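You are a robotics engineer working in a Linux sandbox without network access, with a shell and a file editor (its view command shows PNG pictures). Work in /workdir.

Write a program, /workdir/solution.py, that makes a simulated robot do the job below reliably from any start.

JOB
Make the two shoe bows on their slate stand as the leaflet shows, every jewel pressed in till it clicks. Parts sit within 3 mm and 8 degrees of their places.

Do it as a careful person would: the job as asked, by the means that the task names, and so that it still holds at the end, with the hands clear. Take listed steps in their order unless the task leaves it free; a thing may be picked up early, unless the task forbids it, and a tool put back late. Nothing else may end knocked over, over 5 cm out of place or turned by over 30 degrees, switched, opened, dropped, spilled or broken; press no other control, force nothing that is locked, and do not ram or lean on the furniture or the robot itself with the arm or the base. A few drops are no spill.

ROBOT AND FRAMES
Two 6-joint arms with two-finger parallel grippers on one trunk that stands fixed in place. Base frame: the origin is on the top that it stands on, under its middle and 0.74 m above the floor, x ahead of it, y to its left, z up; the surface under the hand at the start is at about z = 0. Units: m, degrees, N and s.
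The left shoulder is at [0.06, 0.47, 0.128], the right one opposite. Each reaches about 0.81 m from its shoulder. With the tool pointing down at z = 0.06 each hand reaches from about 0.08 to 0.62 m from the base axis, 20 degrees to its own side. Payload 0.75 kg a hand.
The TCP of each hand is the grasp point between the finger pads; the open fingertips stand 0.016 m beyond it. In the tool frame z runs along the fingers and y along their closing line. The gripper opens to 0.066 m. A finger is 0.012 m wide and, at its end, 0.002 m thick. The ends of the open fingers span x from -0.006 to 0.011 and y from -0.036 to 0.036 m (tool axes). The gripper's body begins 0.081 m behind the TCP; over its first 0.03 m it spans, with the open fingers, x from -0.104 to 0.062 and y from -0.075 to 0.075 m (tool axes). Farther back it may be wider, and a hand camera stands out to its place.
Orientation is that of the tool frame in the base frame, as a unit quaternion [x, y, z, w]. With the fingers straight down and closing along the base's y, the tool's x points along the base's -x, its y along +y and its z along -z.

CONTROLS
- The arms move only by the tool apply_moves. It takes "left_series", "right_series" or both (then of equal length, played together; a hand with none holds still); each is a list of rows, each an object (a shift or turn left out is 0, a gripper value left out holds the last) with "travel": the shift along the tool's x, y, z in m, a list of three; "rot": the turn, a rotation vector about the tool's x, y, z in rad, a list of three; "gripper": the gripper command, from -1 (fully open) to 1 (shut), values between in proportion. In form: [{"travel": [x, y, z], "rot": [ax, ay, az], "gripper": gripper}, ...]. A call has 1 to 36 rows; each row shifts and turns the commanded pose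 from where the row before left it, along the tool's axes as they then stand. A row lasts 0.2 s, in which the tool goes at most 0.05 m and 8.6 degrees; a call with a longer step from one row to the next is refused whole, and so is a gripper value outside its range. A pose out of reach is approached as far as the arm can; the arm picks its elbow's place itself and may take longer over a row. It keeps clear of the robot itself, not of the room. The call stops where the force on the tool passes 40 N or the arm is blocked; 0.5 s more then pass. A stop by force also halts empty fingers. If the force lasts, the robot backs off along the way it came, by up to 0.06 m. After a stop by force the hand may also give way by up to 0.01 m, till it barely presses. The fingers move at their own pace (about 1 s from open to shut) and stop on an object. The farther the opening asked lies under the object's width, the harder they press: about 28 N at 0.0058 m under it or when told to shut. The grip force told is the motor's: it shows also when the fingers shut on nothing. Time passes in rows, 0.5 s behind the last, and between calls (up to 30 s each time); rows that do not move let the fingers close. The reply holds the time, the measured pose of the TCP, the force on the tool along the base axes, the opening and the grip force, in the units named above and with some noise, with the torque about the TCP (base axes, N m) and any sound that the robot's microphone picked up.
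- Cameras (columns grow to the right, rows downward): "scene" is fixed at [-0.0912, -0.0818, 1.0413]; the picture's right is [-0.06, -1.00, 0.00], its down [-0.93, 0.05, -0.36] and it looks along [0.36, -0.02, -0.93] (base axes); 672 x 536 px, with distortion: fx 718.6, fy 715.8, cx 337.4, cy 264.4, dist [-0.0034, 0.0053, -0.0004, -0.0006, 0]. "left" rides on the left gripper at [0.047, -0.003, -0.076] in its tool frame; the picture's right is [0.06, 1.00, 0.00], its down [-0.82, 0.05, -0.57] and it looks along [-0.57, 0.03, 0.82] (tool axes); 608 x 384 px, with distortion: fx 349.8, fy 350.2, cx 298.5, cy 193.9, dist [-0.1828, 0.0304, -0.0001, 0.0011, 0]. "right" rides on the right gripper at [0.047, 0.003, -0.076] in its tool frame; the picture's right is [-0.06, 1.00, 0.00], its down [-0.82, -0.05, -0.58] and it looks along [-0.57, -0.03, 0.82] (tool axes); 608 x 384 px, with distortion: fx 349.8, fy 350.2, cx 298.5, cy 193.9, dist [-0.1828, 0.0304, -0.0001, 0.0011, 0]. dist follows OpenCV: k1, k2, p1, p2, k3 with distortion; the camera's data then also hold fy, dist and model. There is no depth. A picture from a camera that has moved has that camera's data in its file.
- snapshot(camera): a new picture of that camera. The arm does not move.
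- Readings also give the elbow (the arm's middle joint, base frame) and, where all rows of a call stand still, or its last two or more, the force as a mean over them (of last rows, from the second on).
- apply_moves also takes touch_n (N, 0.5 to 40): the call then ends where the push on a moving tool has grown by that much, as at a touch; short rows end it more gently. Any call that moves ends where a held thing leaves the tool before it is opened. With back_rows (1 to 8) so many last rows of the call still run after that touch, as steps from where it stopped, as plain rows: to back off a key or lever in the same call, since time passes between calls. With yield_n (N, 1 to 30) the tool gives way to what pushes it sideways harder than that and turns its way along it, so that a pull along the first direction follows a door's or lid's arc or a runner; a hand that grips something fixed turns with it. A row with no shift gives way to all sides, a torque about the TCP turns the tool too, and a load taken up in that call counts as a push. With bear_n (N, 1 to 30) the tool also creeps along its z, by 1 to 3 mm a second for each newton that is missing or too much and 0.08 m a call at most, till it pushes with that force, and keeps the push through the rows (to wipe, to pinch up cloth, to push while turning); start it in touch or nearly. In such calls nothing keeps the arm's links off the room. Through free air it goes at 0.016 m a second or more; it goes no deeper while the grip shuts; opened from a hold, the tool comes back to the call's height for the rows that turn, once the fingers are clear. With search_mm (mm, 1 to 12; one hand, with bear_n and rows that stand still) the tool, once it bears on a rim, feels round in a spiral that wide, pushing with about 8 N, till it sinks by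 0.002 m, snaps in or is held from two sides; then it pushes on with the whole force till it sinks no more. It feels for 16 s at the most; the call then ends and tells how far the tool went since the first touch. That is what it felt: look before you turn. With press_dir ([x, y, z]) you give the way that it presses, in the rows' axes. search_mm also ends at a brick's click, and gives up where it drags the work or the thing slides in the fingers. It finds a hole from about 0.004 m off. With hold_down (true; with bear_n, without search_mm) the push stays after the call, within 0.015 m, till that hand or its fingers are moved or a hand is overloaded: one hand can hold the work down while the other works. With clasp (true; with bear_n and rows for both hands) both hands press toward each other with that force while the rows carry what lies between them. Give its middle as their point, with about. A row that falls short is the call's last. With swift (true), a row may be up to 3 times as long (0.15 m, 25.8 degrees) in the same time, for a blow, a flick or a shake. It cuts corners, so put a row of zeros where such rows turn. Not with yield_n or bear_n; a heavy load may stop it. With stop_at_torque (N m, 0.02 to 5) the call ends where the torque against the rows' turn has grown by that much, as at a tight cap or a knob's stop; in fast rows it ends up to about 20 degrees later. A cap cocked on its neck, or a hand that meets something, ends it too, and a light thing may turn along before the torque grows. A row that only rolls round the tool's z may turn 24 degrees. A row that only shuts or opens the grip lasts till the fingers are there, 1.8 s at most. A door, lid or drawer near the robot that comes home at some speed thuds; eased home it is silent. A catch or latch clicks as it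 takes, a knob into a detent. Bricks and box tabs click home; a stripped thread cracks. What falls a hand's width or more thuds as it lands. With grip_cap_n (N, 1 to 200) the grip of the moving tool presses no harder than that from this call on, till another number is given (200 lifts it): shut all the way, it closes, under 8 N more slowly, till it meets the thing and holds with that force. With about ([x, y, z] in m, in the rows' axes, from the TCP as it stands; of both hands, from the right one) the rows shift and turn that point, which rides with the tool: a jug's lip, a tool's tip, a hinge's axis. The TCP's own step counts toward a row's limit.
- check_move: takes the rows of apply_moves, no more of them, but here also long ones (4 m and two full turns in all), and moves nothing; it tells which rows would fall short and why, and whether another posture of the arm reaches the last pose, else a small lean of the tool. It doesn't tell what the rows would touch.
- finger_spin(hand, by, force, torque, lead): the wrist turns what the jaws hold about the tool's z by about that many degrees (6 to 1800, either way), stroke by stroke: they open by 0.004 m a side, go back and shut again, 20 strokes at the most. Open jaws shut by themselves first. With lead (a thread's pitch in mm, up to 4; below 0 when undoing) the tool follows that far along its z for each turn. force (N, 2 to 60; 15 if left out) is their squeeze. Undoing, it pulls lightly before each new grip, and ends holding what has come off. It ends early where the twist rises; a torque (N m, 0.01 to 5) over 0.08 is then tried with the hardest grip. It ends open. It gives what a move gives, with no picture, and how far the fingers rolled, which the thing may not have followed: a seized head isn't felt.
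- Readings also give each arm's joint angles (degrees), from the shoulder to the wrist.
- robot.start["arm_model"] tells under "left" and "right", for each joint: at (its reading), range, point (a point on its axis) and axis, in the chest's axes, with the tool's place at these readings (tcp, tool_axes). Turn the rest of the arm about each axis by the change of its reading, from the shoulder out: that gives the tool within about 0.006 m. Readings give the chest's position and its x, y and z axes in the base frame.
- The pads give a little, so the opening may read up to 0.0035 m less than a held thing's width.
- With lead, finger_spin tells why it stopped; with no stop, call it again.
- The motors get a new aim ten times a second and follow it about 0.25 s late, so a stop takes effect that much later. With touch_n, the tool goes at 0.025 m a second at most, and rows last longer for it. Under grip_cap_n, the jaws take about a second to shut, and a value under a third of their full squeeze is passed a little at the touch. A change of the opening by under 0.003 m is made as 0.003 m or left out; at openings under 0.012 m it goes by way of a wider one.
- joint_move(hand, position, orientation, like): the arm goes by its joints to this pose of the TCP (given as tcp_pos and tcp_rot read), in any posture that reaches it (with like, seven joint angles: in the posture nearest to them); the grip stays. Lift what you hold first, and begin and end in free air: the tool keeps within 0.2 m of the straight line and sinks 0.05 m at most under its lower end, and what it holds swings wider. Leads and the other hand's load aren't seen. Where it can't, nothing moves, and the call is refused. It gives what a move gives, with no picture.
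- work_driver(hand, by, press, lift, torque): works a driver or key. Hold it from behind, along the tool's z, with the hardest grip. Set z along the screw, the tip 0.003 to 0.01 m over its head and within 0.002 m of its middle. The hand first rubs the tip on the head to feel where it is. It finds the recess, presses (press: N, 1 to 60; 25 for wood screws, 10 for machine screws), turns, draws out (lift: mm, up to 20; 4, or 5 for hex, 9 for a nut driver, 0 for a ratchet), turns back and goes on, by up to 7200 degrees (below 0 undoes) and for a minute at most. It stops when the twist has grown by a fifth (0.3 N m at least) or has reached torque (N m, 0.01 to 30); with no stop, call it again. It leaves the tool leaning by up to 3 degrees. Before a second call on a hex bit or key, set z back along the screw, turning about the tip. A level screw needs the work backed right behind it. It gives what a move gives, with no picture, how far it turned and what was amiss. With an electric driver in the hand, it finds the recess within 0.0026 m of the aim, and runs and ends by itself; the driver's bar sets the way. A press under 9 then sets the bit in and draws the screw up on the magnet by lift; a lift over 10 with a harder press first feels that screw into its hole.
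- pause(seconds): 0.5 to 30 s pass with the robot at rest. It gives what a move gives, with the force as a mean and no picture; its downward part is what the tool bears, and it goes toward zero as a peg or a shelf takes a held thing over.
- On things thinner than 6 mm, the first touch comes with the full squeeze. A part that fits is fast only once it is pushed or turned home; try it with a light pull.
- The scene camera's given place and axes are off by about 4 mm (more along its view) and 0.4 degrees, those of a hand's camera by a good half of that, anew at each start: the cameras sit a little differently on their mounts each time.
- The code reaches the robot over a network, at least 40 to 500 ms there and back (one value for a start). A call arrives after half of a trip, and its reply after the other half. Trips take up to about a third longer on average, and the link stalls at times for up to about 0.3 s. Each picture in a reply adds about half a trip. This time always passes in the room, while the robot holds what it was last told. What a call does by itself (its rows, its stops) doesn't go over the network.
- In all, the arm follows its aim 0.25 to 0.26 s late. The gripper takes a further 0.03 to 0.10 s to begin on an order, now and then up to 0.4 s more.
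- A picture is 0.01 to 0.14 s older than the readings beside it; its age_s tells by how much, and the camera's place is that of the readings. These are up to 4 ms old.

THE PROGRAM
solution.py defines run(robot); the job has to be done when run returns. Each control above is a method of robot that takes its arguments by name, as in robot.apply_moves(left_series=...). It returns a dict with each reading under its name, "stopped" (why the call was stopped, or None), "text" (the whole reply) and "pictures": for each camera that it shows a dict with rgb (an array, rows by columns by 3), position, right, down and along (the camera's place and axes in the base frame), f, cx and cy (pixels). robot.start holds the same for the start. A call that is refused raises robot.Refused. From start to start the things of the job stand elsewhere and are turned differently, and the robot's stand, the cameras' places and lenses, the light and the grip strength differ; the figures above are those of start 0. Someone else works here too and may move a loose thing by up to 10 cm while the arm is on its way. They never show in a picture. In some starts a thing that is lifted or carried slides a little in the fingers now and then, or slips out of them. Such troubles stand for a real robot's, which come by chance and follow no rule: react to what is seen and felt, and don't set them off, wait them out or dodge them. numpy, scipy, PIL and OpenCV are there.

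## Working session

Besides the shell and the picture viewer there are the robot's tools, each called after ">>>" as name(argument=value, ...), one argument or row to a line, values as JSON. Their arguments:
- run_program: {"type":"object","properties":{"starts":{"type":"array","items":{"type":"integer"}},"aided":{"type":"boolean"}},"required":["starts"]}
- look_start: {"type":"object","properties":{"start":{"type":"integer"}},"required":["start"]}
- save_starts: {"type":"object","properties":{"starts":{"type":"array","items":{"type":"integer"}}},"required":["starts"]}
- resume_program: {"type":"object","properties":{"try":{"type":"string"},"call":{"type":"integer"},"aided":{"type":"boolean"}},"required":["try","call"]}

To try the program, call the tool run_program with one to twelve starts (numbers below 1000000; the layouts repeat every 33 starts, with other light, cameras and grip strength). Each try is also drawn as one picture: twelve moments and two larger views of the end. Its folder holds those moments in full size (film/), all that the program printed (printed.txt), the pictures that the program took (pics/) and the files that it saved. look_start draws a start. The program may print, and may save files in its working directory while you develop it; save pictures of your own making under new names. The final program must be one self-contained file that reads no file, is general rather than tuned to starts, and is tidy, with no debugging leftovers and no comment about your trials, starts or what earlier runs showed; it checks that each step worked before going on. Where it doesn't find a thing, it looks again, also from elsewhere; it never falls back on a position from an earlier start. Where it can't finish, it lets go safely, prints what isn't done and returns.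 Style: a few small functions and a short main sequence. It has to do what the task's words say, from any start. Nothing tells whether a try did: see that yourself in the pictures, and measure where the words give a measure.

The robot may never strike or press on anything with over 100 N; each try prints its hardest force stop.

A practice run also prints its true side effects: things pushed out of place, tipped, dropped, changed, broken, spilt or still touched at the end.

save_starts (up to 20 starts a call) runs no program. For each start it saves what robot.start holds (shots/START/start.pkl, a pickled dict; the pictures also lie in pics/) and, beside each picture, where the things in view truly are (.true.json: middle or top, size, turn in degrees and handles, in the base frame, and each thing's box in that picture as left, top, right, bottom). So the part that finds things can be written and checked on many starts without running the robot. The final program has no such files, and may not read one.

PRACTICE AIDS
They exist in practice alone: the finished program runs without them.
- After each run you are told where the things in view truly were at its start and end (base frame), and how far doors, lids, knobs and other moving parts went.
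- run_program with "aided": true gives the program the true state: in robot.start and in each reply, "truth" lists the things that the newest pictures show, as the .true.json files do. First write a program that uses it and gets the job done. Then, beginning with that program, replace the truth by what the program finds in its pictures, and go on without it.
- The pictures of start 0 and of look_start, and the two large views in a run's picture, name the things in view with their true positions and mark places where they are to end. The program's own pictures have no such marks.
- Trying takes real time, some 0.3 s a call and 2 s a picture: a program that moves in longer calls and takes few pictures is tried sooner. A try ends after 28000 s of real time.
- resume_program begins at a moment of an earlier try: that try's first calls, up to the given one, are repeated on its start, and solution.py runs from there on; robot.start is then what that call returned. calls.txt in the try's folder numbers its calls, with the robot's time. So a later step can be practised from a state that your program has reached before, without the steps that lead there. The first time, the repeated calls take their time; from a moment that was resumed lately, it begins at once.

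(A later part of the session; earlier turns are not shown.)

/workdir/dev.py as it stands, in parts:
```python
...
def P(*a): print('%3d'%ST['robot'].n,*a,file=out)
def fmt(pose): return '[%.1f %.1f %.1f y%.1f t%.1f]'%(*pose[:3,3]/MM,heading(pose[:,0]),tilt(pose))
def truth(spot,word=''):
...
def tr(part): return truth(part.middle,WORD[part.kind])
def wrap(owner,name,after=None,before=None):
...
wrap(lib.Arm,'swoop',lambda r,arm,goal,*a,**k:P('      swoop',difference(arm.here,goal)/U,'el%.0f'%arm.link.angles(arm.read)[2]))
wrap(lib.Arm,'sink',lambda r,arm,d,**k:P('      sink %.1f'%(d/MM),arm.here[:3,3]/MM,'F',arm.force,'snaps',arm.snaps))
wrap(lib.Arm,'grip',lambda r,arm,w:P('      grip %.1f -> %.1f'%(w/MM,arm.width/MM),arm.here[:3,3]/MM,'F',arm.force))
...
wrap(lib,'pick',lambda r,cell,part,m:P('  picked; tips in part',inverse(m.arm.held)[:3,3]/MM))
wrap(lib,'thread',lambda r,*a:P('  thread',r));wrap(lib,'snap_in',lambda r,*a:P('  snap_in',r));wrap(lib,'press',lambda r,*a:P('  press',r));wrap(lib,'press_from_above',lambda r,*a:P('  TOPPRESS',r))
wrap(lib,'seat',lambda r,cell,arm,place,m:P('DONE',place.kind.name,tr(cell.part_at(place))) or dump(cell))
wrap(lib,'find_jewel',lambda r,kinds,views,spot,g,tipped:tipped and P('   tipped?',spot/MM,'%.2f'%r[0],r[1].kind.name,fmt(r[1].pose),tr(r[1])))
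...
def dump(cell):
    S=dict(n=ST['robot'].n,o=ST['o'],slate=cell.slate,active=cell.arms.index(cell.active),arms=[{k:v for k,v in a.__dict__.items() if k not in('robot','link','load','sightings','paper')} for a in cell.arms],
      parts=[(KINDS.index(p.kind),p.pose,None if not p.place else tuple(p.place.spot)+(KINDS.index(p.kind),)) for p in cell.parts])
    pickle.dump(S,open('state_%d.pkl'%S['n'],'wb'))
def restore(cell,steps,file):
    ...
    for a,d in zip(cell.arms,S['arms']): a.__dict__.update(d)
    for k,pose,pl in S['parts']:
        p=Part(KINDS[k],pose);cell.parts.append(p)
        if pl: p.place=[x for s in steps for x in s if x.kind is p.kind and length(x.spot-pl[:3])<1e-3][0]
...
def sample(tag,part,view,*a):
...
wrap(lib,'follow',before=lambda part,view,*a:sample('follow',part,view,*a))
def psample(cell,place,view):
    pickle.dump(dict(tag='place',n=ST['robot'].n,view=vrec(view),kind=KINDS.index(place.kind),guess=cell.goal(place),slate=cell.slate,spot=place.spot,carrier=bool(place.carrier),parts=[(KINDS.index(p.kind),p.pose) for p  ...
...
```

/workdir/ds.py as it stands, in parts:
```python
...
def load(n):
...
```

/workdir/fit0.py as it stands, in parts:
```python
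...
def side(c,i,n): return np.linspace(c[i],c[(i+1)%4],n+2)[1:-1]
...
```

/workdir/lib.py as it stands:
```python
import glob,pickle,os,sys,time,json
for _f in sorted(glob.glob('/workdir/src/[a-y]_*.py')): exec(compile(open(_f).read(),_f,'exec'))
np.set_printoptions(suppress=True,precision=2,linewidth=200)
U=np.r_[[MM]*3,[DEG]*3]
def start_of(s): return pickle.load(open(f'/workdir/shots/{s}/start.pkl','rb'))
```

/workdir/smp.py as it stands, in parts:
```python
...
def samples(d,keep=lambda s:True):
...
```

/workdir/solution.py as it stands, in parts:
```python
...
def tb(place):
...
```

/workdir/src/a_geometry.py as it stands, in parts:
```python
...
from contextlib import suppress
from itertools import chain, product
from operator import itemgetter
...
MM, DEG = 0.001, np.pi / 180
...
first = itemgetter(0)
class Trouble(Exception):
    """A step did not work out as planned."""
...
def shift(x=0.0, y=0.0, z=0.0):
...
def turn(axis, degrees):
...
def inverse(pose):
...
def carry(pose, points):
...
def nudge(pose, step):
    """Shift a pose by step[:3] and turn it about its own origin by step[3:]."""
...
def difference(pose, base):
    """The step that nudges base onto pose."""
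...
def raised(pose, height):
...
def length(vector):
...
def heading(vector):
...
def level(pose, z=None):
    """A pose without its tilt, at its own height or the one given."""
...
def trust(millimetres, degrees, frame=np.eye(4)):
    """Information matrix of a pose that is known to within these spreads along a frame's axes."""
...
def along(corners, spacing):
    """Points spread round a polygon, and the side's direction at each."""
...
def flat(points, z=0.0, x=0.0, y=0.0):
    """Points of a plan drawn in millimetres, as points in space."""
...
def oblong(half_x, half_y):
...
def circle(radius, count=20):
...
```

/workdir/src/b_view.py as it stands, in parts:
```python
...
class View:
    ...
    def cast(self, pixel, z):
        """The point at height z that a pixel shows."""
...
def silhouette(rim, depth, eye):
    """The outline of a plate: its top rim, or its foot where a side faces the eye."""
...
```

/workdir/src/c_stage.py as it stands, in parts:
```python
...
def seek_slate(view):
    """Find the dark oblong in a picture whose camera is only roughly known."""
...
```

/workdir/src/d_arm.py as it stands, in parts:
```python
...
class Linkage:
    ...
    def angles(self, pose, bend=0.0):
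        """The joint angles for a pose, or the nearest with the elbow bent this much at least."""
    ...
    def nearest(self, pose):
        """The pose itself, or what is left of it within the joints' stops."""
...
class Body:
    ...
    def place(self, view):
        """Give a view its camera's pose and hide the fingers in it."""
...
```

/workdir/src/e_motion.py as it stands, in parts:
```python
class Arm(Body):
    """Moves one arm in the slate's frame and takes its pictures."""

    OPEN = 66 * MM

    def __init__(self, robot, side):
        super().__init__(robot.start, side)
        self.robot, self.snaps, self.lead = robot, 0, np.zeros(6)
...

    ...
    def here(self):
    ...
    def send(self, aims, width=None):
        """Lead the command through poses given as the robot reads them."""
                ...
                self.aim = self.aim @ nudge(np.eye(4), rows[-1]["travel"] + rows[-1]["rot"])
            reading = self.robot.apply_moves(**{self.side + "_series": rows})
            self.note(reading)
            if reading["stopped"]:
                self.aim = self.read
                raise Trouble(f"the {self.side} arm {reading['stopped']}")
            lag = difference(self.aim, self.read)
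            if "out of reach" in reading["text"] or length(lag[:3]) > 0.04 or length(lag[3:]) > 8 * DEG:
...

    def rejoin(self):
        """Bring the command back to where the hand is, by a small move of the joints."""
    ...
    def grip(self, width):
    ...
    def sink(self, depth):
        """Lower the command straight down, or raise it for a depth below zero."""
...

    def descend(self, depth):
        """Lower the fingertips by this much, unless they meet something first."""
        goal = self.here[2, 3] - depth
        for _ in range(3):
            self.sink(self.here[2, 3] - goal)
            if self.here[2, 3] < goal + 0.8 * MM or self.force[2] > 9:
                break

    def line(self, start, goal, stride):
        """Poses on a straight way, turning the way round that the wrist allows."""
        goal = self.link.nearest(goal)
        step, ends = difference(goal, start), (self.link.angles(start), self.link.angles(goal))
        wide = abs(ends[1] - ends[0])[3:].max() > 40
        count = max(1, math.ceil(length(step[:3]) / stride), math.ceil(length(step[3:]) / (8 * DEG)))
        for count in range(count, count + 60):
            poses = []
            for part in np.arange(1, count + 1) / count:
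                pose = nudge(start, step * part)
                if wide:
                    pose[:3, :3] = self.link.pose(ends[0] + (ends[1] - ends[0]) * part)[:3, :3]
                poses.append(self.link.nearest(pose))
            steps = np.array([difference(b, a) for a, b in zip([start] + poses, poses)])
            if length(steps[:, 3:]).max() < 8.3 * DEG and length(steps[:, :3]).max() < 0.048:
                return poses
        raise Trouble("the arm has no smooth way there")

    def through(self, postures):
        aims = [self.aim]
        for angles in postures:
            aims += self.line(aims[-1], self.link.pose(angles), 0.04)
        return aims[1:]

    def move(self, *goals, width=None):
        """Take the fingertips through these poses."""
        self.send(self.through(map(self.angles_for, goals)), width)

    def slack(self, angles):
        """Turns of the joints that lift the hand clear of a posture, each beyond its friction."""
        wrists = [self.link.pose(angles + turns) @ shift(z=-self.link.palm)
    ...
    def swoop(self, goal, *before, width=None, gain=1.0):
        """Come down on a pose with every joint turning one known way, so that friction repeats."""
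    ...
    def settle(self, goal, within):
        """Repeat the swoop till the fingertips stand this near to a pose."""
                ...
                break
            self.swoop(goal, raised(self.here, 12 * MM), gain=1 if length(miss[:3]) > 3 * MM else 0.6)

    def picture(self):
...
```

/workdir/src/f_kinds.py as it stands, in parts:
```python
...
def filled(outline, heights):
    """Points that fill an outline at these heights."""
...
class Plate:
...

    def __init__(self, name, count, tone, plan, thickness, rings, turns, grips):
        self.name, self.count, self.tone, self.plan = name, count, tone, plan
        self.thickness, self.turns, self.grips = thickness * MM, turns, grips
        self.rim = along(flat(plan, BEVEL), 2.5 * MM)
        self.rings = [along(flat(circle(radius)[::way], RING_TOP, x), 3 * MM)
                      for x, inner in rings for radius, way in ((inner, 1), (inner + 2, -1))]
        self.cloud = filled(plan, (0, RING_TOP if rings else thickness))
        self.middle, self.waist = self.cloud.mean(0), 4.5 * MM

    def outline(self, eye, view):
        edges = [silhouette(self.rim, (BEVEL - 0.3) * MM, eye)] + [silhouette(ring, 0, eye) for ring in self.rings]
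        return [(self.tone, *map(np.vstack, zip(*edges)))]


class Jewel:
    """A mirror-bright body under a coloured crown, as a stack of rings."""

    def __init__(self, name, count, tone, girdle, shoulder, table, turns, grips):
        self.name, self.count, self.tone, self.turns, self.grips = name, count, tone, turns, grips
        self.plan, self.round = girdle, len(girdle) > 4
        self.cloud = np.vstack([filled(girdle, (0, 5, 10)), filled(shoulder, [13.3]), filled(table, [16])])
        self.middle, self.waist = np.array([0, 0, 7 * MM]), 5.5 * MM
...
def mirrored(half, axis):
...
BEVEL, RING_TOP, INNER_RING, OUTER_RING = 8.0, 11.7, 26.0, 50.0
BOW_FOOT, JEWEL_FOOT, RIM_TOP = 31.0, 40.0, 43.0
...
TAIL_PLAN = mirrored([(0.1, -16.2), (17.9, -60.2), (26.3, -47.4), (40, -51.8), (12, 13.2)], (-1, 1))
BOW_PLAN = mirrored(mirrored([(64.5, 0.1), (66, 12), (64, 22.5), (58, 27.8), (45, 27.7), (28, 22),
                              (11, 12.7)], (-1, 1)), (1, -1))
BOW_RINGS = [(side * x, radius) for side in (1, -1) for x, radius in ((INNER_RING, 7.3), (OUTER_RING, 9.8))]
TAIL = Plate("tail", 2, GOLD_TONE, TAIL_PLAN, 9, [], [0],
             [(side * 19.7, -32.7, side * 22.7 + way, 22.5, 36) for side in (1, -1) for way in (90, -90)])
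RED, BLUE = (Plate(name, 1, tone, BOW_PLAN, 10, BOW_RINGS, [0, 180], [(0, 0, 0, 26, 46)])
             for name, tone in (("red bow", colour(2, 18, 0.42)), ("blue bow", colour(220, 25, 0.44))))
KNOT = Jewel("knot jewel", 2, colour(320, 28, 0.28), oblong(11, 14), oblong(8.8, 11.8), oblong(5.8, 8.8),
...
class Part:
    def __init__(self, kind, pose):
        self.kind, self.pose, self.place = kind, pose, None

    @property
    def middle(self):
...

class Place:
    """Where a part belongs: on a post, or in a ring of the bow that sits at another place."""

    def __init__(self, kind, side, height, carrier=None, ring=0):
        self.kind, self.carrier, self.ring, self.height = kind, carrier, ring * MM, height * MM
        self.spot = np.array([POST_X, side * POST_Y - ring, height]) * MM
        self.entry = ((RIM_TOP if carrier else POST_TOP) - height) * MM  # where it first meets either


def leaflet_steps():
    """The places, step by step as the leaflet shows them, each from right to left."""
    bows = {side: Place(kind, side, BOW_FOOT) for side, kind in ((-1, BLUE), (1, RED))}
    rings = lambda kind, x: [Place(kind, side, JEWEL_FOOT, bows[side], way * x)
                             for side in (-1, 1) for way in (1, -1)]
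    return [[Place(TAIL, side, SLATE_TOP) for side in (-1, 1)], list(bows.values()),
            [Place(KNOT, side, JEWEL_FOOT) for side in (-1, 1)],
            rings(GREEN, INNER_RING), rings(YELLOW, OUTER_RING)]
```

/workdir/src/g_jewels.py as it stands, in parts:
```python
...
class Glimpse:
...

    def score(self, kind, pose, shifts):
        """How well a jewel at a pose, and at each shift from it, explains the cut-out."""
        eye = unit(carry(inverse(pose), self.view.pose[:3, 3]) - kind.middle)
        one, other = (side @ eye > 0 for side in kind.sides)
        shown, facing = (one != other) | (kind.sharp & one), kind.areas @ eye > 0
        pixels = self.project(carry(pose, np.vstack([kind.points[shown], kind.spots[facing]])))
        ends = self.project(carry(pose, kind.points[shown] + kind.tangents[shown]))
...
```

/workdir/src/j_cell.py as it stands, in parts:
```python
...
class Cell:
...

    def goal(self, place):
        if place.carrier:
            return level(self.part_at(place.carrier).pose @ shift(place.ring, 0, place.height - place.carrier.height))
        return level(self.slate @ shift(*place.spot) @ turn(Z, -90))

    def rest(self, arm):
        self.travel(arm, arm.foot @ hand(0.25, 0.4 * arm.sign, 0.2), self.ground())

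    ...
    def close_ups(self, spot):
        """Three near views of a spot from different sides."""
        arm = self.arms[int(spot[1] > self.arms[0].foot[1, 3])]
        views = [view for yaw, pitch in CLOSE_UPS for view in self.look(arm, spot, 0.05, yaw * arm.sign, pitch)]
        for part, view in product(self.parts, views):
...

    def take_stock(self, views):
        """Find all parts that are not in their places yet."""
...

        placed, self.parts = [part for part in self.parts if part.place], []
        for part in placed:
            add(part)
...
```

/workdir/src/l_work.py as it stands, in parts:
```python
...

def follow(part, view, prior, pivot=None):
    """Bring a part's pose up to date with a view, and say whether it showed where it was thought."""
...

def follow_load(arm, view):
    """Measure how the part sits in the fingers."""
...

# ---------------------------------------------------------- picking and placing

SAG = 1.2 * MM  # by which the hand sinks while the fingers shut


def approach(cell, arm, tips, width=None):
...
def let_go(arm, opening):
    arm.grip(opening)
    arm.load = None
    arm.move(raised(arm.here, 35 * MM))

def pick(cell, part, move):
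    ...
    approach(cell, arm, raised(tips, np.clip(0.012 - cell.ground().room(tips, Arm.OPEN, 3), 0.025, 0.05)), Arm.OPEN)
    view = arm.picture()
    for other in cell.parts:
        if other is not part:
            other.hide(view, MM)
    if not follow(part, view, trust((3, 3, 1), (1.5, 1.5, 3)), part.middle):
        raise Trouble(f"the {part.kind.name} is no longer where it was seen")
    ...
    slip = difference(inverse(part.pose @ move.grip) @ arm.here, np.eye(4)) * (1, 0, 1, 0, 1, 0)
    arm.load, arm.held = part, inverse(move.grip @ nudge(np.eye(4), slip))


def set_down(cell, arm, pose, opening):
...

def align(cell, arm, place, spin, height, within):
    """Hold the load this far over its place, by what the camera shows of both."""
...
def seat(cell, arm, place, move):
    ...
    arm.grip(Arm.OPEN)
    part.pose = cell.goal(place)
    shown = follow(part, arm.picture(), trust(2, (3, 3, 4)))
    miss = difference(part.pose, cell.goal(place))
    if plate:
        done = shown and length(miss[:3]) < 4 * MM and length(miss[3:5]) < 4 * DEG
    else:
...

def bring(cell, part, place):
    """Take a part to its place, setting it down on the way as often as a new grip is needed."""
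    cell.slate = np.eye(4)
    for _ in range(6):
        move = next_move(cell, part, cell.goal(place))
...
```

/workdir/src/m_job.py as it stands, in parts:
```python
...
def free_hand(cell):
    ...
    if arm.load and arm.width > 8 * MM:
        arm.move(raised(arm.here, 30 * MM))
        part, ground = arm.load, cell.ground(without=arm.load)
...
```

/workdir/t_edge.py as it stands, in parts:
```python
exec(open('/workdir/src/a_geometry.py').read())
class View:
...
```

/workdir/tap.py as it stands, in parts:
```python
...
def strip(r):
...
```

```bash
cd /workdir; python3 - <<'E'
def sub(f,a,b):
    s=open(f).read();assert s.count(a)==1,(f,a,s.count(a));open(f,'w').write(s.replace(a,b))
def between(f,a,b,new):
    s=open(f).read();i=s.index(a);j=s.index(b,i) if b else len(s);open(f,'w').write(s[:i]+new+s[j:])
f='src/f_kinds.py'
between(f,'    def __init__(self, name, count, tone, plan, thickness','class Jewel','''    def __init__(self, name, count, tone, plan, thickness, rings, turns, grips):
        self.name, self.count, self.tone, self.plan = name, count, tone, plan
        self.rings, self.turns, self.grips = rings, turns, grips
        self.rim = along(flat(plan, BEVEL), 2.5 * MM)
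        self.circles = [along(flat(circle(radius)[::way], RING_TOP, x), 3 * MM)
                        for x, inner in rings for radius, way in ((inner, 1), (inner + 2, -1))]
        self.cloud = filled(plan, (0, thickness))
        self.middle, self.waist = self.cloud.mean(0), 4.5 * MM

    def outline(self, eye, view):
        """The plate's rim, where it doesn't show right beside a ring, and the rings' edges."""
        rim = silhouette(self.rim, (BEVEL - 0.3) * MM, eye)
        points = rim[0] + (eye - rim[0]) * (RING_TOP * MM - rim[0][:, 2:]) / (eye[2] - rim[0][:, 2:])
        for x, radius in self.rings:
            clear = length(points[:, :2] / MM - (x, 0)) > radius + 3.5
            points, rim = points[clear], [each[clear] for each in rim]
        edges = [rim] + [silhouette(ring, 0, eye) for ring in self.circles]
        return [(self.tone, *map(np.vstack, zip(*edges)))]


''')
between(f,'BOW_PLAN =','BOW_RINGS =','''BOW_PLAN = mirrored(mirrored([(65, 0.1), (66.5, 12), (64.55, 22.8), (58.15, 28.3), (45, 28.25),
                              (27.85, 22.55), (11, 13)], (-1, 1)), (1, -1))
''')
sub(f,'BOW_PLAN, 10, BOW_RINGS','BOW_PLAN, RING_TOP, BOW_RINGS')
sub(f,'''        self.kind, self.pose, self.place = kind, pose, None
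''','''        self.kind, self.pose, self.place = kind, pose, None
        self.post = np.zeros(3)  # of a bow on its post: how far off its hole's middle the post stands
''')
between(f,'class Place:',None,'''class Place:
    """Where a part belongs: on a post, or so far along the bow that sits at another place."""

    def __init__(self, kind, side, height, carrier=None, ring=0):
        self.kind, self.carrier, self.height = kind, carrier, height * MM
        self.spot = np.array([POST_X, side * POST_Y - ring, height]) * MM
        self.entry = ((RIM_TOP if ring else POST_TOP) - height) * MM  # where it first meets either
        self.offset = np.array([ring, 0, height - BOW_FOOT]) * MM


def leaflet_steps():
    """The places, step by step as the leaflet shows them, each from right to left."""
    bows = {side: Place(kind, side, BOW_FOOT) for side, kind in ((-1, BLUE), (1, RED))}
    jewels = [[Place(kind, side, JEWEL_FOOT, bows[side], ring) for side in bows for ring in rings]
              for kind, rings in ((KNOT, [0]), (GREEN, [INNER_RING, -INNER_RING]),
                                  (YELLOW, [OUTER_RING, -OUTER_RING]))]
    return [[Place(TAIL, side, SLATE_TOP) for side in bows], list(bows.values()), *jewels]
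''')
f='src/g_jewels.py'
sub(f,'''    def score(self, kind, pose, shifts):
        """How well a jewel at a pose, and at each shift from it, explains the cut-out."""''','''    def score(self, kind, pose, shifts, above=-1.0):
        """How well a jewel (above a height) at a pose, and at each shift, explains the cut-out."""''')
sub(f,'''        shown, facing = (one != other) | (kind.sharp & one), kind.areas @ eye > 0
''','''        shown = ((one != other) | (kind.sharp & one)) & (kind.points[:, 2] > above)
        facing = kind.areas @ eye > 0
''')
f='src/e_motion.py'
sub(f,'''    OPEN = 66 * MM
''','''    OPEN = 66 * MM
    STIFFNESS = np.array([260, 500, 126, 52, 52, 52]) * DEG  # of the joints, N m a degree
    PLAY = np.array([0.25, 1.0, 0.9, 0.4, 0.6, 0.45])  # degrees that a joint loses when it turns back
''')
between(f,'    def descend(self','    def line(','''    def descend(self, depth):
        """Lower the fingertips by this much, unless they meet something first."""
        goal = self.here[2, 3] - depth
        for _ in range(3):
            self.sink(self.here[2, 3] - goal)
            if self.here[2, 3] < goal + 0.8 * MM or self.force[2] > 9:
                break

    def touch(self, depth):
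        """Sink till the hand or its load rests on what is thought to lie this far below."""
        free = self.force[2]
        self.sink(max(depth, MM))
        for _ in range(9):
            height = self.here[2, 3]
            self.sink(1.5 * MM)
            if self.here[2, 3] > height - 0.5 * MM and self.force[2] > free + 3.5:
                return
        raise Trouble("nothing is felt where something should be")

    def press(self, most, depth):
        """Press straight down till something snaps, the force is reached or the depth is made."""
        start, snaps, floor = self.link.angles(self.aim), self.snaps, self.here[2, 3] - depth
        height = lambda angles: (self.link.pose(angles) @ self.TIPS)[2, 3]
        levers = np.array([height(start + turns) - height(start - turns) for turns in np.eye(6)]) / (2 * DEG)
        for force in range(3, 40, 3):
            self.send(self.through([start - force * levers / self.STIFFNESS]))
            if self.snaps > snaps or self.force[2] > most or self.here[2, 3] < floor:
                break
        self.send(self.through([start]))

    def lift(self, height):
        """Rise straight up, taking up the joints' play first."""
        start = self.link.angles(self.aim)
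        turns = self.link.angles(self.link.nearest(raised(self.read, height))) - self.link.angles(self.read)
        play = np.clip(4 * turns, -self.PLAY, self.PLAY) * (turns * self.slack(start) > 0)
        self.send(self.through([start + play + turns * part for part in (0.1, 0.4, 1)]))

''')
sub(f,'''            reading = self.robot.apply_moves(**{self.side + "_series": rows})
''','''            try:
                reading = self.robot.apply_moves(**{self.side + "_series": rows})
            except self.robot.Refused as refusal:
                self.rejoin()
                raise Trouble(f"a move was refused: {refusal}") from refusal
''')
sub(f,'self.swoop(goal, raised(self.here, 12 * MM), gain=','self.swoop(goal, raised(self.here, 12 * MM), gain=')
f='src/j_cell.py'
between(f,'    def goal(self','    def rest(','''    def goal(self, place):
        pose = level(self.slate @ shift(*place.spot) @ turn(Z, -90))
        if bow := self.part_at(place.carrier):
            pose[:3, 3] = carry(bow.pose, place.offset + bow.post * (place.kind is KNOT))
        return pose

''')
sub(f,'''    def take_stock(self, views):''','''    def find_slate(self, views):
        """Find the slate anew, since it is loose too, and take what stands on it along."""
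        views, old = nearest_views(views, self.slate[:3, 3], 8), level(self.slate, 0)
        guesses = [old] + [seek_slate(view)[1] for view in views[-2:]]
        fit = max((Fit(slate_outline, views, guess, trust((8, 8, 0.2), (0.1, 0.1, 3)), (12, 8, 5, 3))
                   for guess in guesses), key=lambda fit: fit.matched)
        self.slate = level(fit.pose, 0) if fit.share > 0.4 else old
        for part in self.parts:
            part.pose = self.slate @ inverse(old) @ part.pose

    def take_stock(self, views):''')
sub(f,'''        placed, self.parts = [part for part in self.parts if part.place], []
''','''        self.find_slate(views)
        placed, self.parts = [part for part in self.parts if part.place], []
''')
f='src/l_work.py'
between(f,'def follow_load','# ---------------------------------------------------------- picking','''def follow_crown(part, view):
    """Measure by its crown where between the fingers an upright jewel sits."""
    slides = np.array(list(product(np.arange(-4.5, 4.6, 0.15), np.arange(-1, 1.1, 0.2), [0])))
    axes = level(view.tips)
    slides[:, 1] -= (part.pose[:3, 3] - view.tips[:3, 3]) @ axes[:3, 1] / MM * 0
    glimpse, shifts = Glimpse(view, part.middle, part.kind, 0.3 * MM), slides @ axes[:3, :3].T * MM
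    scores = glimpse.score(part.kind, part.pose, shifts, 9.9 * MM) / max(0.5, glimpse.shown)
    scores -= slides ** 2 @ (0.015, 0.3, 0)
    part.pose = shift(*shifts[scores.argmax()]) @ part.pose
    return scores.max() > 0.5


def follow_load(arm, view):
    """Measure how the part sits in the fingers."""
    part = arm.load
    if isinstance(part.kind, Plate):
        part.pose = view.tips @ arm.held
        shown = follow(part, view, trust((3, 0.7, 1.5), (1, 5, 2), view.tips), view.tips[:3, 3])
    else:
        part.pose = view.tips @ shift(y=-arm.held[1, 3]) @ arm.held
        shown = follow_crown(part, view)
    if not shown:
        raise Trouble(f"the {part.kind.name} does not show in the fingers")
    arm.held = inverse(view.tips) @ part.pose


def follow_slate(cell, view, spot):
    """Measure the slate near a spot on it."""
    view = without(view, cell.parts)
    fit = Fit(slate_outline, [view], level(cell.slate, 0), trust((1.5, 1.5, 0.8), (0.3, 0.3, 0.7)),
              (10, 5, 3), carry(cell.slate, spot))
    cell.slate = fit.pose if fit.share > 0.45 else cell.slate
    return fit.share > 0.45 or fit.sought < 15


def follow_bow(cell, bow, view, spot):
    """Measure a bow on its post, most exactly at a spot on it, and take its jewels along."""
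    view = without(view, [part for part in cell.parts if isinstance(part.kind, Jewel)])
    bow.pose = level(bow.pose, bow.place.height)
    shown = follow(bow, view, trust((2, 2, 0.8), (0.5, 0.5, 4)))
    pixel, bow.pose = view.project(carry(bow.pose, spot)), level(bow.pose, bow.place.height)
    bow.pose[:3, 3] += view.cast(pixel, bow.place.height + spot[2]) - carry(bow.pose, spot)
    for part in cell.parts:
        if part.place and part.place.carrier is bow.place:
            part.pose = cell.goal(part.place)
    return shown


def follow_post(cell, bow, view):
    """Measure where in a bow's hole the post stands, and say whether it shows there."""
    points, tangents = along(flat(oblong(4, 6), POST_TOP - 1 - BOW_FOOT), MM)
    outline = lambda eye, view: [(bow.kind.tone, points, tangents, np.cross(Z, tangents))]
    shown = follow_bow(cell, bow, view, points.mean(0))
    fit = Fit(outline, [view], bow.pose, trust((1.5, 1.5, 0.01), (0.01, 0.01, 3)), (8, 5, 3))
    bow.post = carry(inverse(bow.pose), fit.pose[:3, 3])
    return shown and fit.share > 0.5


def follow_place(cell, place, view):
    """Measure the bow or the slate on which a place lies."""
    bow = cell.part_at(place.carrier)
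    if not (follow_bow(cell, bow, view, place.offset + Z * place.entry) if bow
            else follow_slate(cell, view, place.spot)):
        raise Trouble(f"the place of the {place.kind.name} does not show where it was")


''')
sub(f,'''    slides[:, 1] -= (part.pose[:3, 3] - view.tips[:3, 3]) @ axes[:3, 1] / MM * 0
''','')
sub(f,'''def follow(part, view, prior''','''def without(view, parts, margin=2 * MM):
    """A copy of a view in which these parts are hidden."""
    view = copy(view)
    for part in parts:
        part.hide(view, margin)
    return view


def follow(part, view, prior''')
sub('src/a_geometry.py','from itertools','from copy import copy\nfrom itertools')
sub(f,'''    arm.load = None
    arm.move(raised(arm.here, 35 * MM))''','''    arm.load = None
    arm.lift(35 * MM)''')
sub(f,'''    view = arm.picture()
    for other in cell.parts:
        if other is not part:
            other.hide(view, MM)
    if not follow''','''    view = without(arm.picture(), [other for other in cell.parts if other is not part], MM)
    if not follow''')
between(f,'def align(','def bring(','''def look_at_work(cell, arm, place):
    """Measure the load and its place in one picture."""
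    view = arm.picture()
    follow_load(arm, view)
    follow_place(cell, place, view)
    return view


def align(cell, arm, place, stand, within):
    """Hold the load at a pose in its place's frame, by what the camera shows of both."""
    for _ in range(3):
        arm.settle(cell.goal(place) @ stand @ inverse(arm.held), within)
        look_at_work(cell, arm, place)
        miss = difference(arm.load.pose, cell.goal(place) @ stand)
        if length(miss[:2]) < 1.4 * within and length(miss[3:]) < 2 * DEG:
            return


def entered(cell, arm, place):
    """How far the load's foot is below the top of its post or ring."""
    return cell.goal(place)[2, 3] + place.entry - (arm.here @ arm.held)[2, 3]


def thread(cell, arm, place):
    """Lower a tail or bow over its post, and say whether it has gone on."""
    arm.descend(5 * MM - entered(cell, arm, place))
    look_at_work(cell, arm, place)
    if entered(cell, arm, place) < 2.2 * MM:
        return False
    arm.descend(place.entry - entered(cell, arm, place))
    return True


def rest_on_top(cell, arm, place):
    """Learn from a jewel's resting on its post or ring how high it sits in the fingers."""
    eye, crown = (arm.here @ arm.mount)[:3, 3], carry(arm.here @ arm.held, 13 * MM * Z)
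    slide = (eye - crown) / (eye - crown)[2] * entered(cell, arm, place)
    arm.held = inverse(arm.here) @ shift(*slide) @ arm.here @ arm.held


def feel_height(cell, arm, place, stand):
    """Touch the top of the post or ring with the jewel, a little to one side."""
    tips = cell.goal(place) @ stand @ inverse(arm.held)
    arm.settle(shift(*level(tips)[:3, 1] * 4.5 * MM) @ tips, 1.2 * MM)
    arm.touch(-entered(cell, arm, place) - MM)
    rest_on_top(cell, arm, place)
    look_at_work(cell, arm, place)


def snap_in(cell, arm, place):
    """Lower a jewel into its place and press on it, and say whether it has gone in."""
    inside = lambda: entered(cell, arm, place) > 1.1 * MM
    arm.touch(MM - entered(cell, arm, place))
    if not inside():
        if entered(cell, arm, place) < 0:
            rest_on_top(cell, arm, place)
        look_at_work(cell, arm, place)
        if length(difference(arm.load.pose, cell.goal(place))[:2]) < MM:
            arm.press(12, 1.5 * MM)
    if not inside():
        return False
    if not arm.snaps:
        arm.press(24, place.entry - entered(cell, arm, place) + 2 * MM)
    return True


def press_from_above(arm, part):
    """Press a jewel home with the tips of the shut fingers."""
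    tips = arm.here
    tips[:3, 3] = carry(part.pose, 16 * MM * Z)
    arm.grip(0)
    arm.settle(raised(tips, 5 * MM + 6 * MM * abs(tips[2, 0])), 0.8 * MM)
    arm.touch(3 * MM)
    arm.press(32, 4 * MM)
    let_go(arm, 0)


def seat(cell, arm, place, move):
    """Put the load in its place, pressed in if it is a jewel, and check that it sits there."""
    part, plate = arm.load, isinstance(place.kind, Plate)
    stand = shift(z=place.entry + 4 * MM) @ turn(Z, heading((inverse(cell.goal(place)) @ move.end)[:, 0]))
    approach(cell, arm, cell.goal(place) @ raised(stand, 12 * MM) @ inverse(arm.held))
    align(cell, arm, place, raised(stand, 12 * MM), 3 * MM)
    arm.snaps = 0
    if not plate:
        feel_height(cell, arm, place, stand)
    for x, y in PROBES:
        align(cell, arm, place, shift(x * MM, y * MM) @ stand, 0.6 * MM)
        if (thread if plate else snap_in)(cell, arm, place):
            break
        arm.lift(8 * MM)
    else:
        raise Trouble(f"the {part.kind.name} does not go in")
    let_go(arm, move.opening)
    arm.grip(Arm.OPEN)
    if not (plate_sits if plate else jewel_sits)(cell, arm, part, place):
        part.place = None
        raise Trouble(f"the {part.kind.name} does not sit in its place")


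def plate_sits(cell, arm, part, place):
    view, part.pose, part.place = arm.picture(), cell.goal(place), place
    shown = follow(part, view, trust(2, (3, 3, 4)))
    miss = difference(part.pose, cell.goal(place))
    return (shown and length(miss[:3]) < 4 * MM and length(miss[3:5]) < 4 * DEG
            and (part.kind is TAIL or follow_post(cell, part, view)))


def jewel_sits(cell, arm, part, place):
    """Whether a jewel has clicked home, if need be under a second push."""
    part.pose, part.place = cell.goal(place), place
    if not arm.snaps:
        view = arm.picture()
        follow_place(cell, place, view)
        if follow(part, view, None) and length(difference(part.pose, cell.goal(place))[:2]) < 2 * MM:
            press_from_above(arm, part)
    return arm.snaps > 0


''')
sub(f,'''SAG = 1.2 * MM  # by which the hand sinks while the fingers shut
''','''SAG = 1.2 * MM  # by which the hand sinks while the fingers shut
PROBES = [(0, 0), (0, 0), (1.2, 0), (-1.2, 0), (0, 1.2), (0, -1.2)]
''')
sub(f,'''    cell.slate = np.eye(4)
''','')
f='src/m_job.py'
open(f,'a').write('''

def bow_angle(cell, bow):
    """Look how many degrees a bow stands askew on its post."""
    spot = bow.middle
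    for view in cell.look(cell.nearer_arm(spot), spot, 0.09, 0, -10):
        if follow_slate(cell, view, bow.place.spot) and follow_bow(cell, bow, view, bow.kind.middle):
            return heading((inverse(cell.goal(bow.place)) @ bow.pose)[:, 0])
    raise Trouble(f"the {bow.kind.name} does not show on its post")


def straighten(cell, bow):
    """Turn a bow square, by shutting the fingers round the spot where an outer jewel belongs."""
    outer = [part for part in cell.parts if part.kind is YELLOW and part.place.carrier is bow.place]
    jewel = min(outer, key=lambda part: abs(part.middle[1] - cell.nearer_arm(bow.middle).foot[1, 3] - 0.15 * np.sign(bow.middle[1])))
    move = next_move(cell, jewel, jewel.pose)
    arm, tips = move.arm, move.end @ move.grip
    cell.use(arm)
    approach(cell, arm, raised(tips, 25 * MM), Arm.OPEN)
    view = arm.picture()
    follow_slate(cell, view, jewel.place.spot)
    follow_place(cell, jewel.place, view)
    square = cell.goal(bow.place)
    square[:3, 3] = bow.pose[:3, 3]
    tips[:2, 3] += (carry(square, jewel.place.offset) - move.end[:3, 3])[:2]
    arm.grip(move.opening + 4 * MM)
    lower(arm, raised(tips, SAG + MM), 14 * MM, 0.6 * MM)
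    arm.grip(0)
    let_go(arm, move.opening)


def square_up(cell, bow):
    for _ in range(3):
        if abs(bow_angle(cell, bow)) < 1.6:
            return
        straighten(cell, bow)
''')
f='src/j_cell.py'
sub(f,'''        arm = self.arms[int(spot[1] > self.arms[0].foot[1, 3])]
''','''        arm = self.nearer_arm(spot)
''')
sub(f,'''    def rest(self, arm):''','''    def nearer_arm(self, spot):
        return self.arms[int(spot[1] > self.arms[0].foot[1, 3])]

    def rest(self, arm):''')
sub('src/m_job.py','''    jewel = min(outer, key=lambda part: abs(part.middle[1] - cell.nearer_arm(bow.middle).foot[1, 3] - 0.15 * np.sign(bow.middle[1])))
''','''    jewel = max(outer, key=lambda part: abs(part.place.spot[1]))
''')
sub('src/m_job.py','arm.move(raised(arm.here, 30 * MM))','arm.lift(30 * MM)')
E
cat > t_post.py <<'E'
from smp import *
import lib
ims=[];labs=[]
class C: parts=[]
for d in sorted(glob.glob('runs/017_start*')):
    for s in samples(d,lambda s:s['tag']=='follow' and s['kind'] in(RED,BLUE) and s['caller']=='w' and s['view']['width']>.06 and round(s['guess'][2,3]/MM)==31):
        p=Part(s['kind'],s['guess']);p.place=Place(p.kind,1,BOW_FOOT);v=s['v'];fits=[]
        o=lib.Fit.__init__
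        def w(self,*a): o(self,*a);fits.append(self)
        lib.Fit.__init__=w;r=follow_post(C,p,v);lib.Fit.__init__=o
        print(d[-2:],s['n'],r,p.post/MM,[(round(f.share,2),f.matched) for f in fits],fits[1].pose[:3,3]/MM,heading(fits[1].pose[:,0]),heading(p.pose[:,0]))
E
python3 t_post.py
```

```text
t0 179 True [ 0.94 -0.72  0.  ] [(np.float64(0.9), np.int64(200)), (np.float64(0.85), np.int64(34))] [ 18.35 -83.2   31.  ] -90.7452377694564 -89.71057044416752
t0 219 True [ 1.2  -0.38  0.  ] [(np.float64(0.79), np.int64(175)), (np.float64(0.82), np.int64(33))] [18.64 82.99 31.  ] -89.44608114273572 -89.63322220298703
t1 177 True [ 1.11 -0.76 -0.  ] [(np.float64(0.73), np.int64(163)), (np.float64(1.0), np.int64(40))] [17.85 82.85 31.  ] -89.65732640379062 -90.09146051258274
t5 143 True [ 0.28 -0.73  0.  ] [(np.float64(0.8), np.int64(177)), (np.float64(0.78), np.int64(31))] [17.64 82.42 31.  ] -90.22284151105158 -89.89877619953478
t5 185 True [ 0.21 -0.6   0.  ] [(np.float64(0.9), np.int64(199)), (np.float64(0.95), np.int64(38))] [ 17.82 -83.2   31.  ] -90.39459298155782 -89.78421117836653
t9 195 True [-0.97 -0.17  0.  ] [(np.float64(0.88), np.int64(198)), (np.float64(1.0), np.int64(40))] [ 18.21 -82.82  31.  ] -89.50080464330149 -90.0120501337372
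t9 301 True [-1.14  0.37  0.  ] [(np.float64(0.8), np.int64(175)), (np.float64(0.85), np.int64(34))] [18.45 83.62 31.  ] -89.60777887472018 -90.14455208773988
```

```bash
cd /workdir; python3 - <<'E'
def sub(f,a,b):
    s=open(f).read();assert s.count(a)==1,(f,a,s.count(a));open(f,'w').write(s.replace(a,b))
f='src/l_work.py'
sub(f,'''    bow.pose = level(bow.pose, bow.place.height)
    shown = follow(bow''','''    bow.pose = level(bow.pose, BOW_FOOT * MM)
    shown = follow(bow''')
sub(f,'''level(bow.pose, bow.place.height)
    bow.pose[:3, 3] += view.cast(pixel, bow.place.height + spot[2]) - carry(bow.pose, spot)''','''level(bow.pose, BOW_FOOT * MM)
    bow.pose[:3, 3] += view.cast(pixel, BOW_FOOT * MM + spot[2]) - carry(bow.pose, spot)''')
sub(f,'if part.place and part.place.carrier is bow.place:','if part.place and cell.part_at(part.place.carrier) is bow:')
sub(f,'''    if not (plate_sits if plate else jewel_sits)(cell, arm, part, place):
        part.place = None
        raise Trouble(f"the {part.kind.name} does not sit in its place")
''','''    part.pose = cell.goal(place)
    if not (plate_sits if plate else jewel_sits)(cell, arm, part, place):
        raise Trouble(f"the {part.kind.name} does not sit in its place")
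    part.place = place
''')
sub(f,'''    view, part.pose, part.place = arm.picture(), cell.goal(place), place
''','''    view = arm.picture()
''')
sub(f,'''    part.pose, part.place = cell.goal(place), place
    if not arm.snaps''','''    if not arm.snaps''')
sub(f,'''inverse(move.grip @ nudge(np.eye(4), slip))
''','''inverse(move.grip @ nudge(np.eye(4), slip))
    arm.lift(15 * MM)
''')
f='dev.py'
s=open(f).read()
i=s.index("wrap(lib,'thread'");j=s.index("wrap(lib,'seat'")
s=s[:i]+'''def tb(cell,place):
    T=[t for t in ST['robot'].last or [] if 'slate' in t['name']]
    return (truth(place.carrier.spot,'glitter') if place.carrier else '')+(' slate %s y%d'%(((np.array(T[0]['centre'])-ST['o'])[:2]/MM).round(),T[0]['yaw']) if T and ST['o'] is not None else '')
def after_snap(r,cell,arm,place):
    P('  snap_in',r,'snaps',arm.snaps,'entered %.1f'%(entered(cell,arm,place)/MM))
    if r and arm.snaps and ST.get('bias'):
        h=arm.held;eye,crown=(arm.here@arm.mount)[:3,3],carry(arm.here@h,13*MM*Z)
        arm.held=inverse(arm.here)@shift(*(eye-crown)/(eye-crown)[2]*(entered(cell,arm,place)-place.entry))@arm.here@h
        try:
            v=look_at_work(cell,arm,place);P('  BIAS',place.kind.name,level(v.tips)[:3,:3].T@(arm.load.pose[:3,3]-cell.goal(place)[:3,3])/MM,tr(arm.load),tb(cell,place))
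        except Trouble: pass
wrap(lib,'thread',lambda r,c,a,p:P('  thread',r,'entered %.1f'%(entered(c,a,p)/MM)));wrap(lib,'snap_in',after_snap);wrap(lib,'press_from_above',lambda r,a,p:P('  TOPPRESS',a.snaps))
wrap(lib.Arm,'press',lambda r,a,*k:P('     press',k[0],'peak',ST['peak'],'->',a.here[:3,3]/MM,a.force,'snaps',a.snaps),lambda *a:ST.update(peak=np.zeros(3)))
wrap(lib.Arm,'note',lambda r,a,x:ST.update(peak=max(ST.get('peak',Z*0),a.force,key=lambda f:f[2])))
wrap(lib.Arm,'touch',lambda r,a,d:P('     touch: moved',(a.here-ST['t0'])[:3,3]/MM,a.force),lambda a,d:ST.update(t0=a.here))
wrap(lib.Arm,'lift',lambda r,a,d:P('     lift: moved',(a.here-ST['t0'])[:3,3]/MM),lambda a,d:ST.update(t0=a.here))
wrap(lib,'rest_on_top',before=lambda c,a,p:P('     REST dz %.1f'%(entered(c,a,p)/MM)))
wrap(lib,'follow_crown',lambda r,part,v:P('    crown',r,'d',level(v.tips)[:3,:3].T@(part.pose-ST['was'])[:3,3]/MM,fmt(part.pose),tr(part)),lambda part,*a:ST.update(was=part.pose))
wrap(lib,'follow_post',lambda r,c,b,v:P('    post',r,b.post/MM,'sh%.2f'%ST['fit'].share))
wrap(lib,'bow_angle',lambda r,c,b:P('ANGLE',b.kind.name,'%.1f'%r,tr(b)))
wrap(lib.Cell,'find_slate',lambda r,c,v:P('SLATE',fmt(c.slate)))
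'''+s[j:]
s=s.replace("tr(cell.part_at(place))) or dump","tr(cell.part_at(place)),tb(cell,place)) or dump")
s=s.replace("wrap(lib.Arm,'sink',lambda r,arm,d,**k:P('      sink %.1f'%(d/MM),arm.here[:3,3]/MM,'F',arm.force,'snaps',arm.snaps))","wrap(lib.Arm,'sink',lambda r,arm,d,**k:P('      sink %.1f'%(d/MM),arm.here[:3,3]/MM,'F',arm.force))")
s=s.replace("(KINDS.index(p.kind),p.pose,None if","(KINDS.index(p.kind),p.pose,p.post,None if").replace("for k,pose,pl in S['parts']:\n        p=Part(KINDS[k],pose)","for k,pose,post,pl in S['parts']:\n        p=Part(KINDS[k],pose);p.post=post")
s=s.replace("def psample","wrap(lib,'follow_crown',before=lambda part,view:sample('crown',part,view))\ndef psample")
open(f,'w').write(s)
E
cat > src/z_main.py <<'E'


def finish(cell):
    """Empty the hands and take them clear of the work."""
    with suppress(Trouble):
        if cell.active.load or cell.active.here[2, 3] < 0.08:
            free_hand(cell)
    with suppress(Trouble):
        cell.rest(cell.active)


def run(robot):
    cell, steps, mishaps = Cell(robot), leaflet_steps(), []
    try:
        cell.take_stock(cell.calibrate())
        for step in steps:
            do_step(cell, step, mishaps)
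        for bow in map(cell.part_at, steps[1]):
            square_up(cell, bow)
        print("Both bows stand on the slate, and every jewel has clicked home.")
    except Trouble as trouble:
        left = [place.kind.name for step in steps for place in step if not cell.part_at(place)]
        print(f"Stopped, since {trouble}. Not done: {', '.join(left) or 'setting the bows square'}.")
    finish(cell)
E
sed -i 's/\[a-y\]_/[a-z]_/' lib.py
cat > build.sh <<'E'
#!/bin/bash
# concatenates src into one file
python3 - "$1" <<'P'
import glob,sys
head=open('/workdir/src/head.txt').read()
open(sys.argv[1] or '/workdir/solution.py','w').write(head+'\n\n\n'.join(open(f).read().strip('\n') for f in sorted(glob.glob('/workdir/src/[a-z]_*.py')))+'\n')
P
E
chmod +x build.sh
cat > src/head.txt <<'E'
"""Builds two shoe bows on their slate: tails, bows, knot jewels, inner jewels, outer jewels.

Each arm first learns from pictures of the slate where its fingertips truly are. Every part
is then found, gripped, lined up by the hand's camera, put in, and checked before the next.
"""
E
cat > main_dev.py <<'E'
import sys; sys.path.insert(0,'/workdir')
from dev import *
ST['bias']=True
@harness
def run(robot):
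    cell=Cell(robot);cell.take_stock(cell.calibrate());mishaps=[0]*8;steps=leaflet_steps()
    try:
        for step in steps: lib.do_step(cell,step,mishaps)
        for bow in map(cell.part_at,steps[1]): lib.square_up(cell,bow)
    finally: lib.finish(cell)
E
cp main_dev.py solution.py; ./build.sh /tmp/sol.py; python3 -m pyflakes /tmp/sol.py 2>&1 | head; cd /tmp && mkdir -p tt && cd tt && python3 -c "
import sys;sys.path.insert(0,'/workdir')
import dev,tap
ns={};exec(open('/workdir/solution.py').read(),ns)
try: ns['run'](tap.Replay('/workdir/runs/017_start9'))
except tap.End as e: print('end',e)
"; tail -40 log.txt | cut -c1-160
```

```text
python3.13: No module named pyflakes
end call 43: joint_move ['hand', 'position', 'orientation'] but log has apply_moves ['left_series']
  3       pic 1
  5       pic 2
  7       pic 3
  9       pic 4
 11       pic 5
 13       pic 6
 15       pic 7
 17       pic 8
 19       pic 9
 21       pic 10
 24       pic 11
 26       pic 12
 28       pic 13
 30       pic 14
 32       pic 15
 34       pic 16
 36       pic 17
 38       pic 18
 40       pic 19
 42       pic 20
 42 learn failed
 42 SLATE [0.1 0.0 0.0 y-0.0 t0.0]
 42 STOCK 4s missing [] 
      tail [-44.0 372.4 10.7 y-1.4 t0.6] 
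      tail [-52.5 -342.0 10.8 y-96.4 t0.5] 
      red bow [128.0 -303.0 10.3 y125.8 t0.2] 
      blue bow [179.0 357.0 10.4 y48.5 t0.6] 
      knot jewel [124.5 98.0 10.0 y13.0 t0.0] 
      knot jewel [161.5 -153.0 10.0 y144.0 t0.0] 
      green jewel [147.3 -204.2 10.0 y0.0 t0.0] 
      green jewel [81.3 168.2 10.0 y0.0 t0.0] 
      green jewel [92.2 -158.8 10.0 y0.0 t0.0] 
      green jewel [164.2 -102.8 10.0 y0.0 t0.0] 
      yellow jewel [98.3 -105.8 10.0 y0.0 t0.0] 
      yellow jewel [109.5 -1.0 10.0 y0.0 t0.0] 
      yellow jewel [173.0 61.2 10.0 y0.0 t0.0] 
      yellow jewel [155.3 190.2 10.0 y0.0 t0.0]
 42 MOVE tail [-44.0 372.4 10.7 y-1.4 t0.6] left final [17.6 83.0 22.0 y-90.0 t0.0] lean 1 -> 0 grip [ 19.7 -32.7   2.5] 0.1s
 45 TROUBLE the left arm fell short
```

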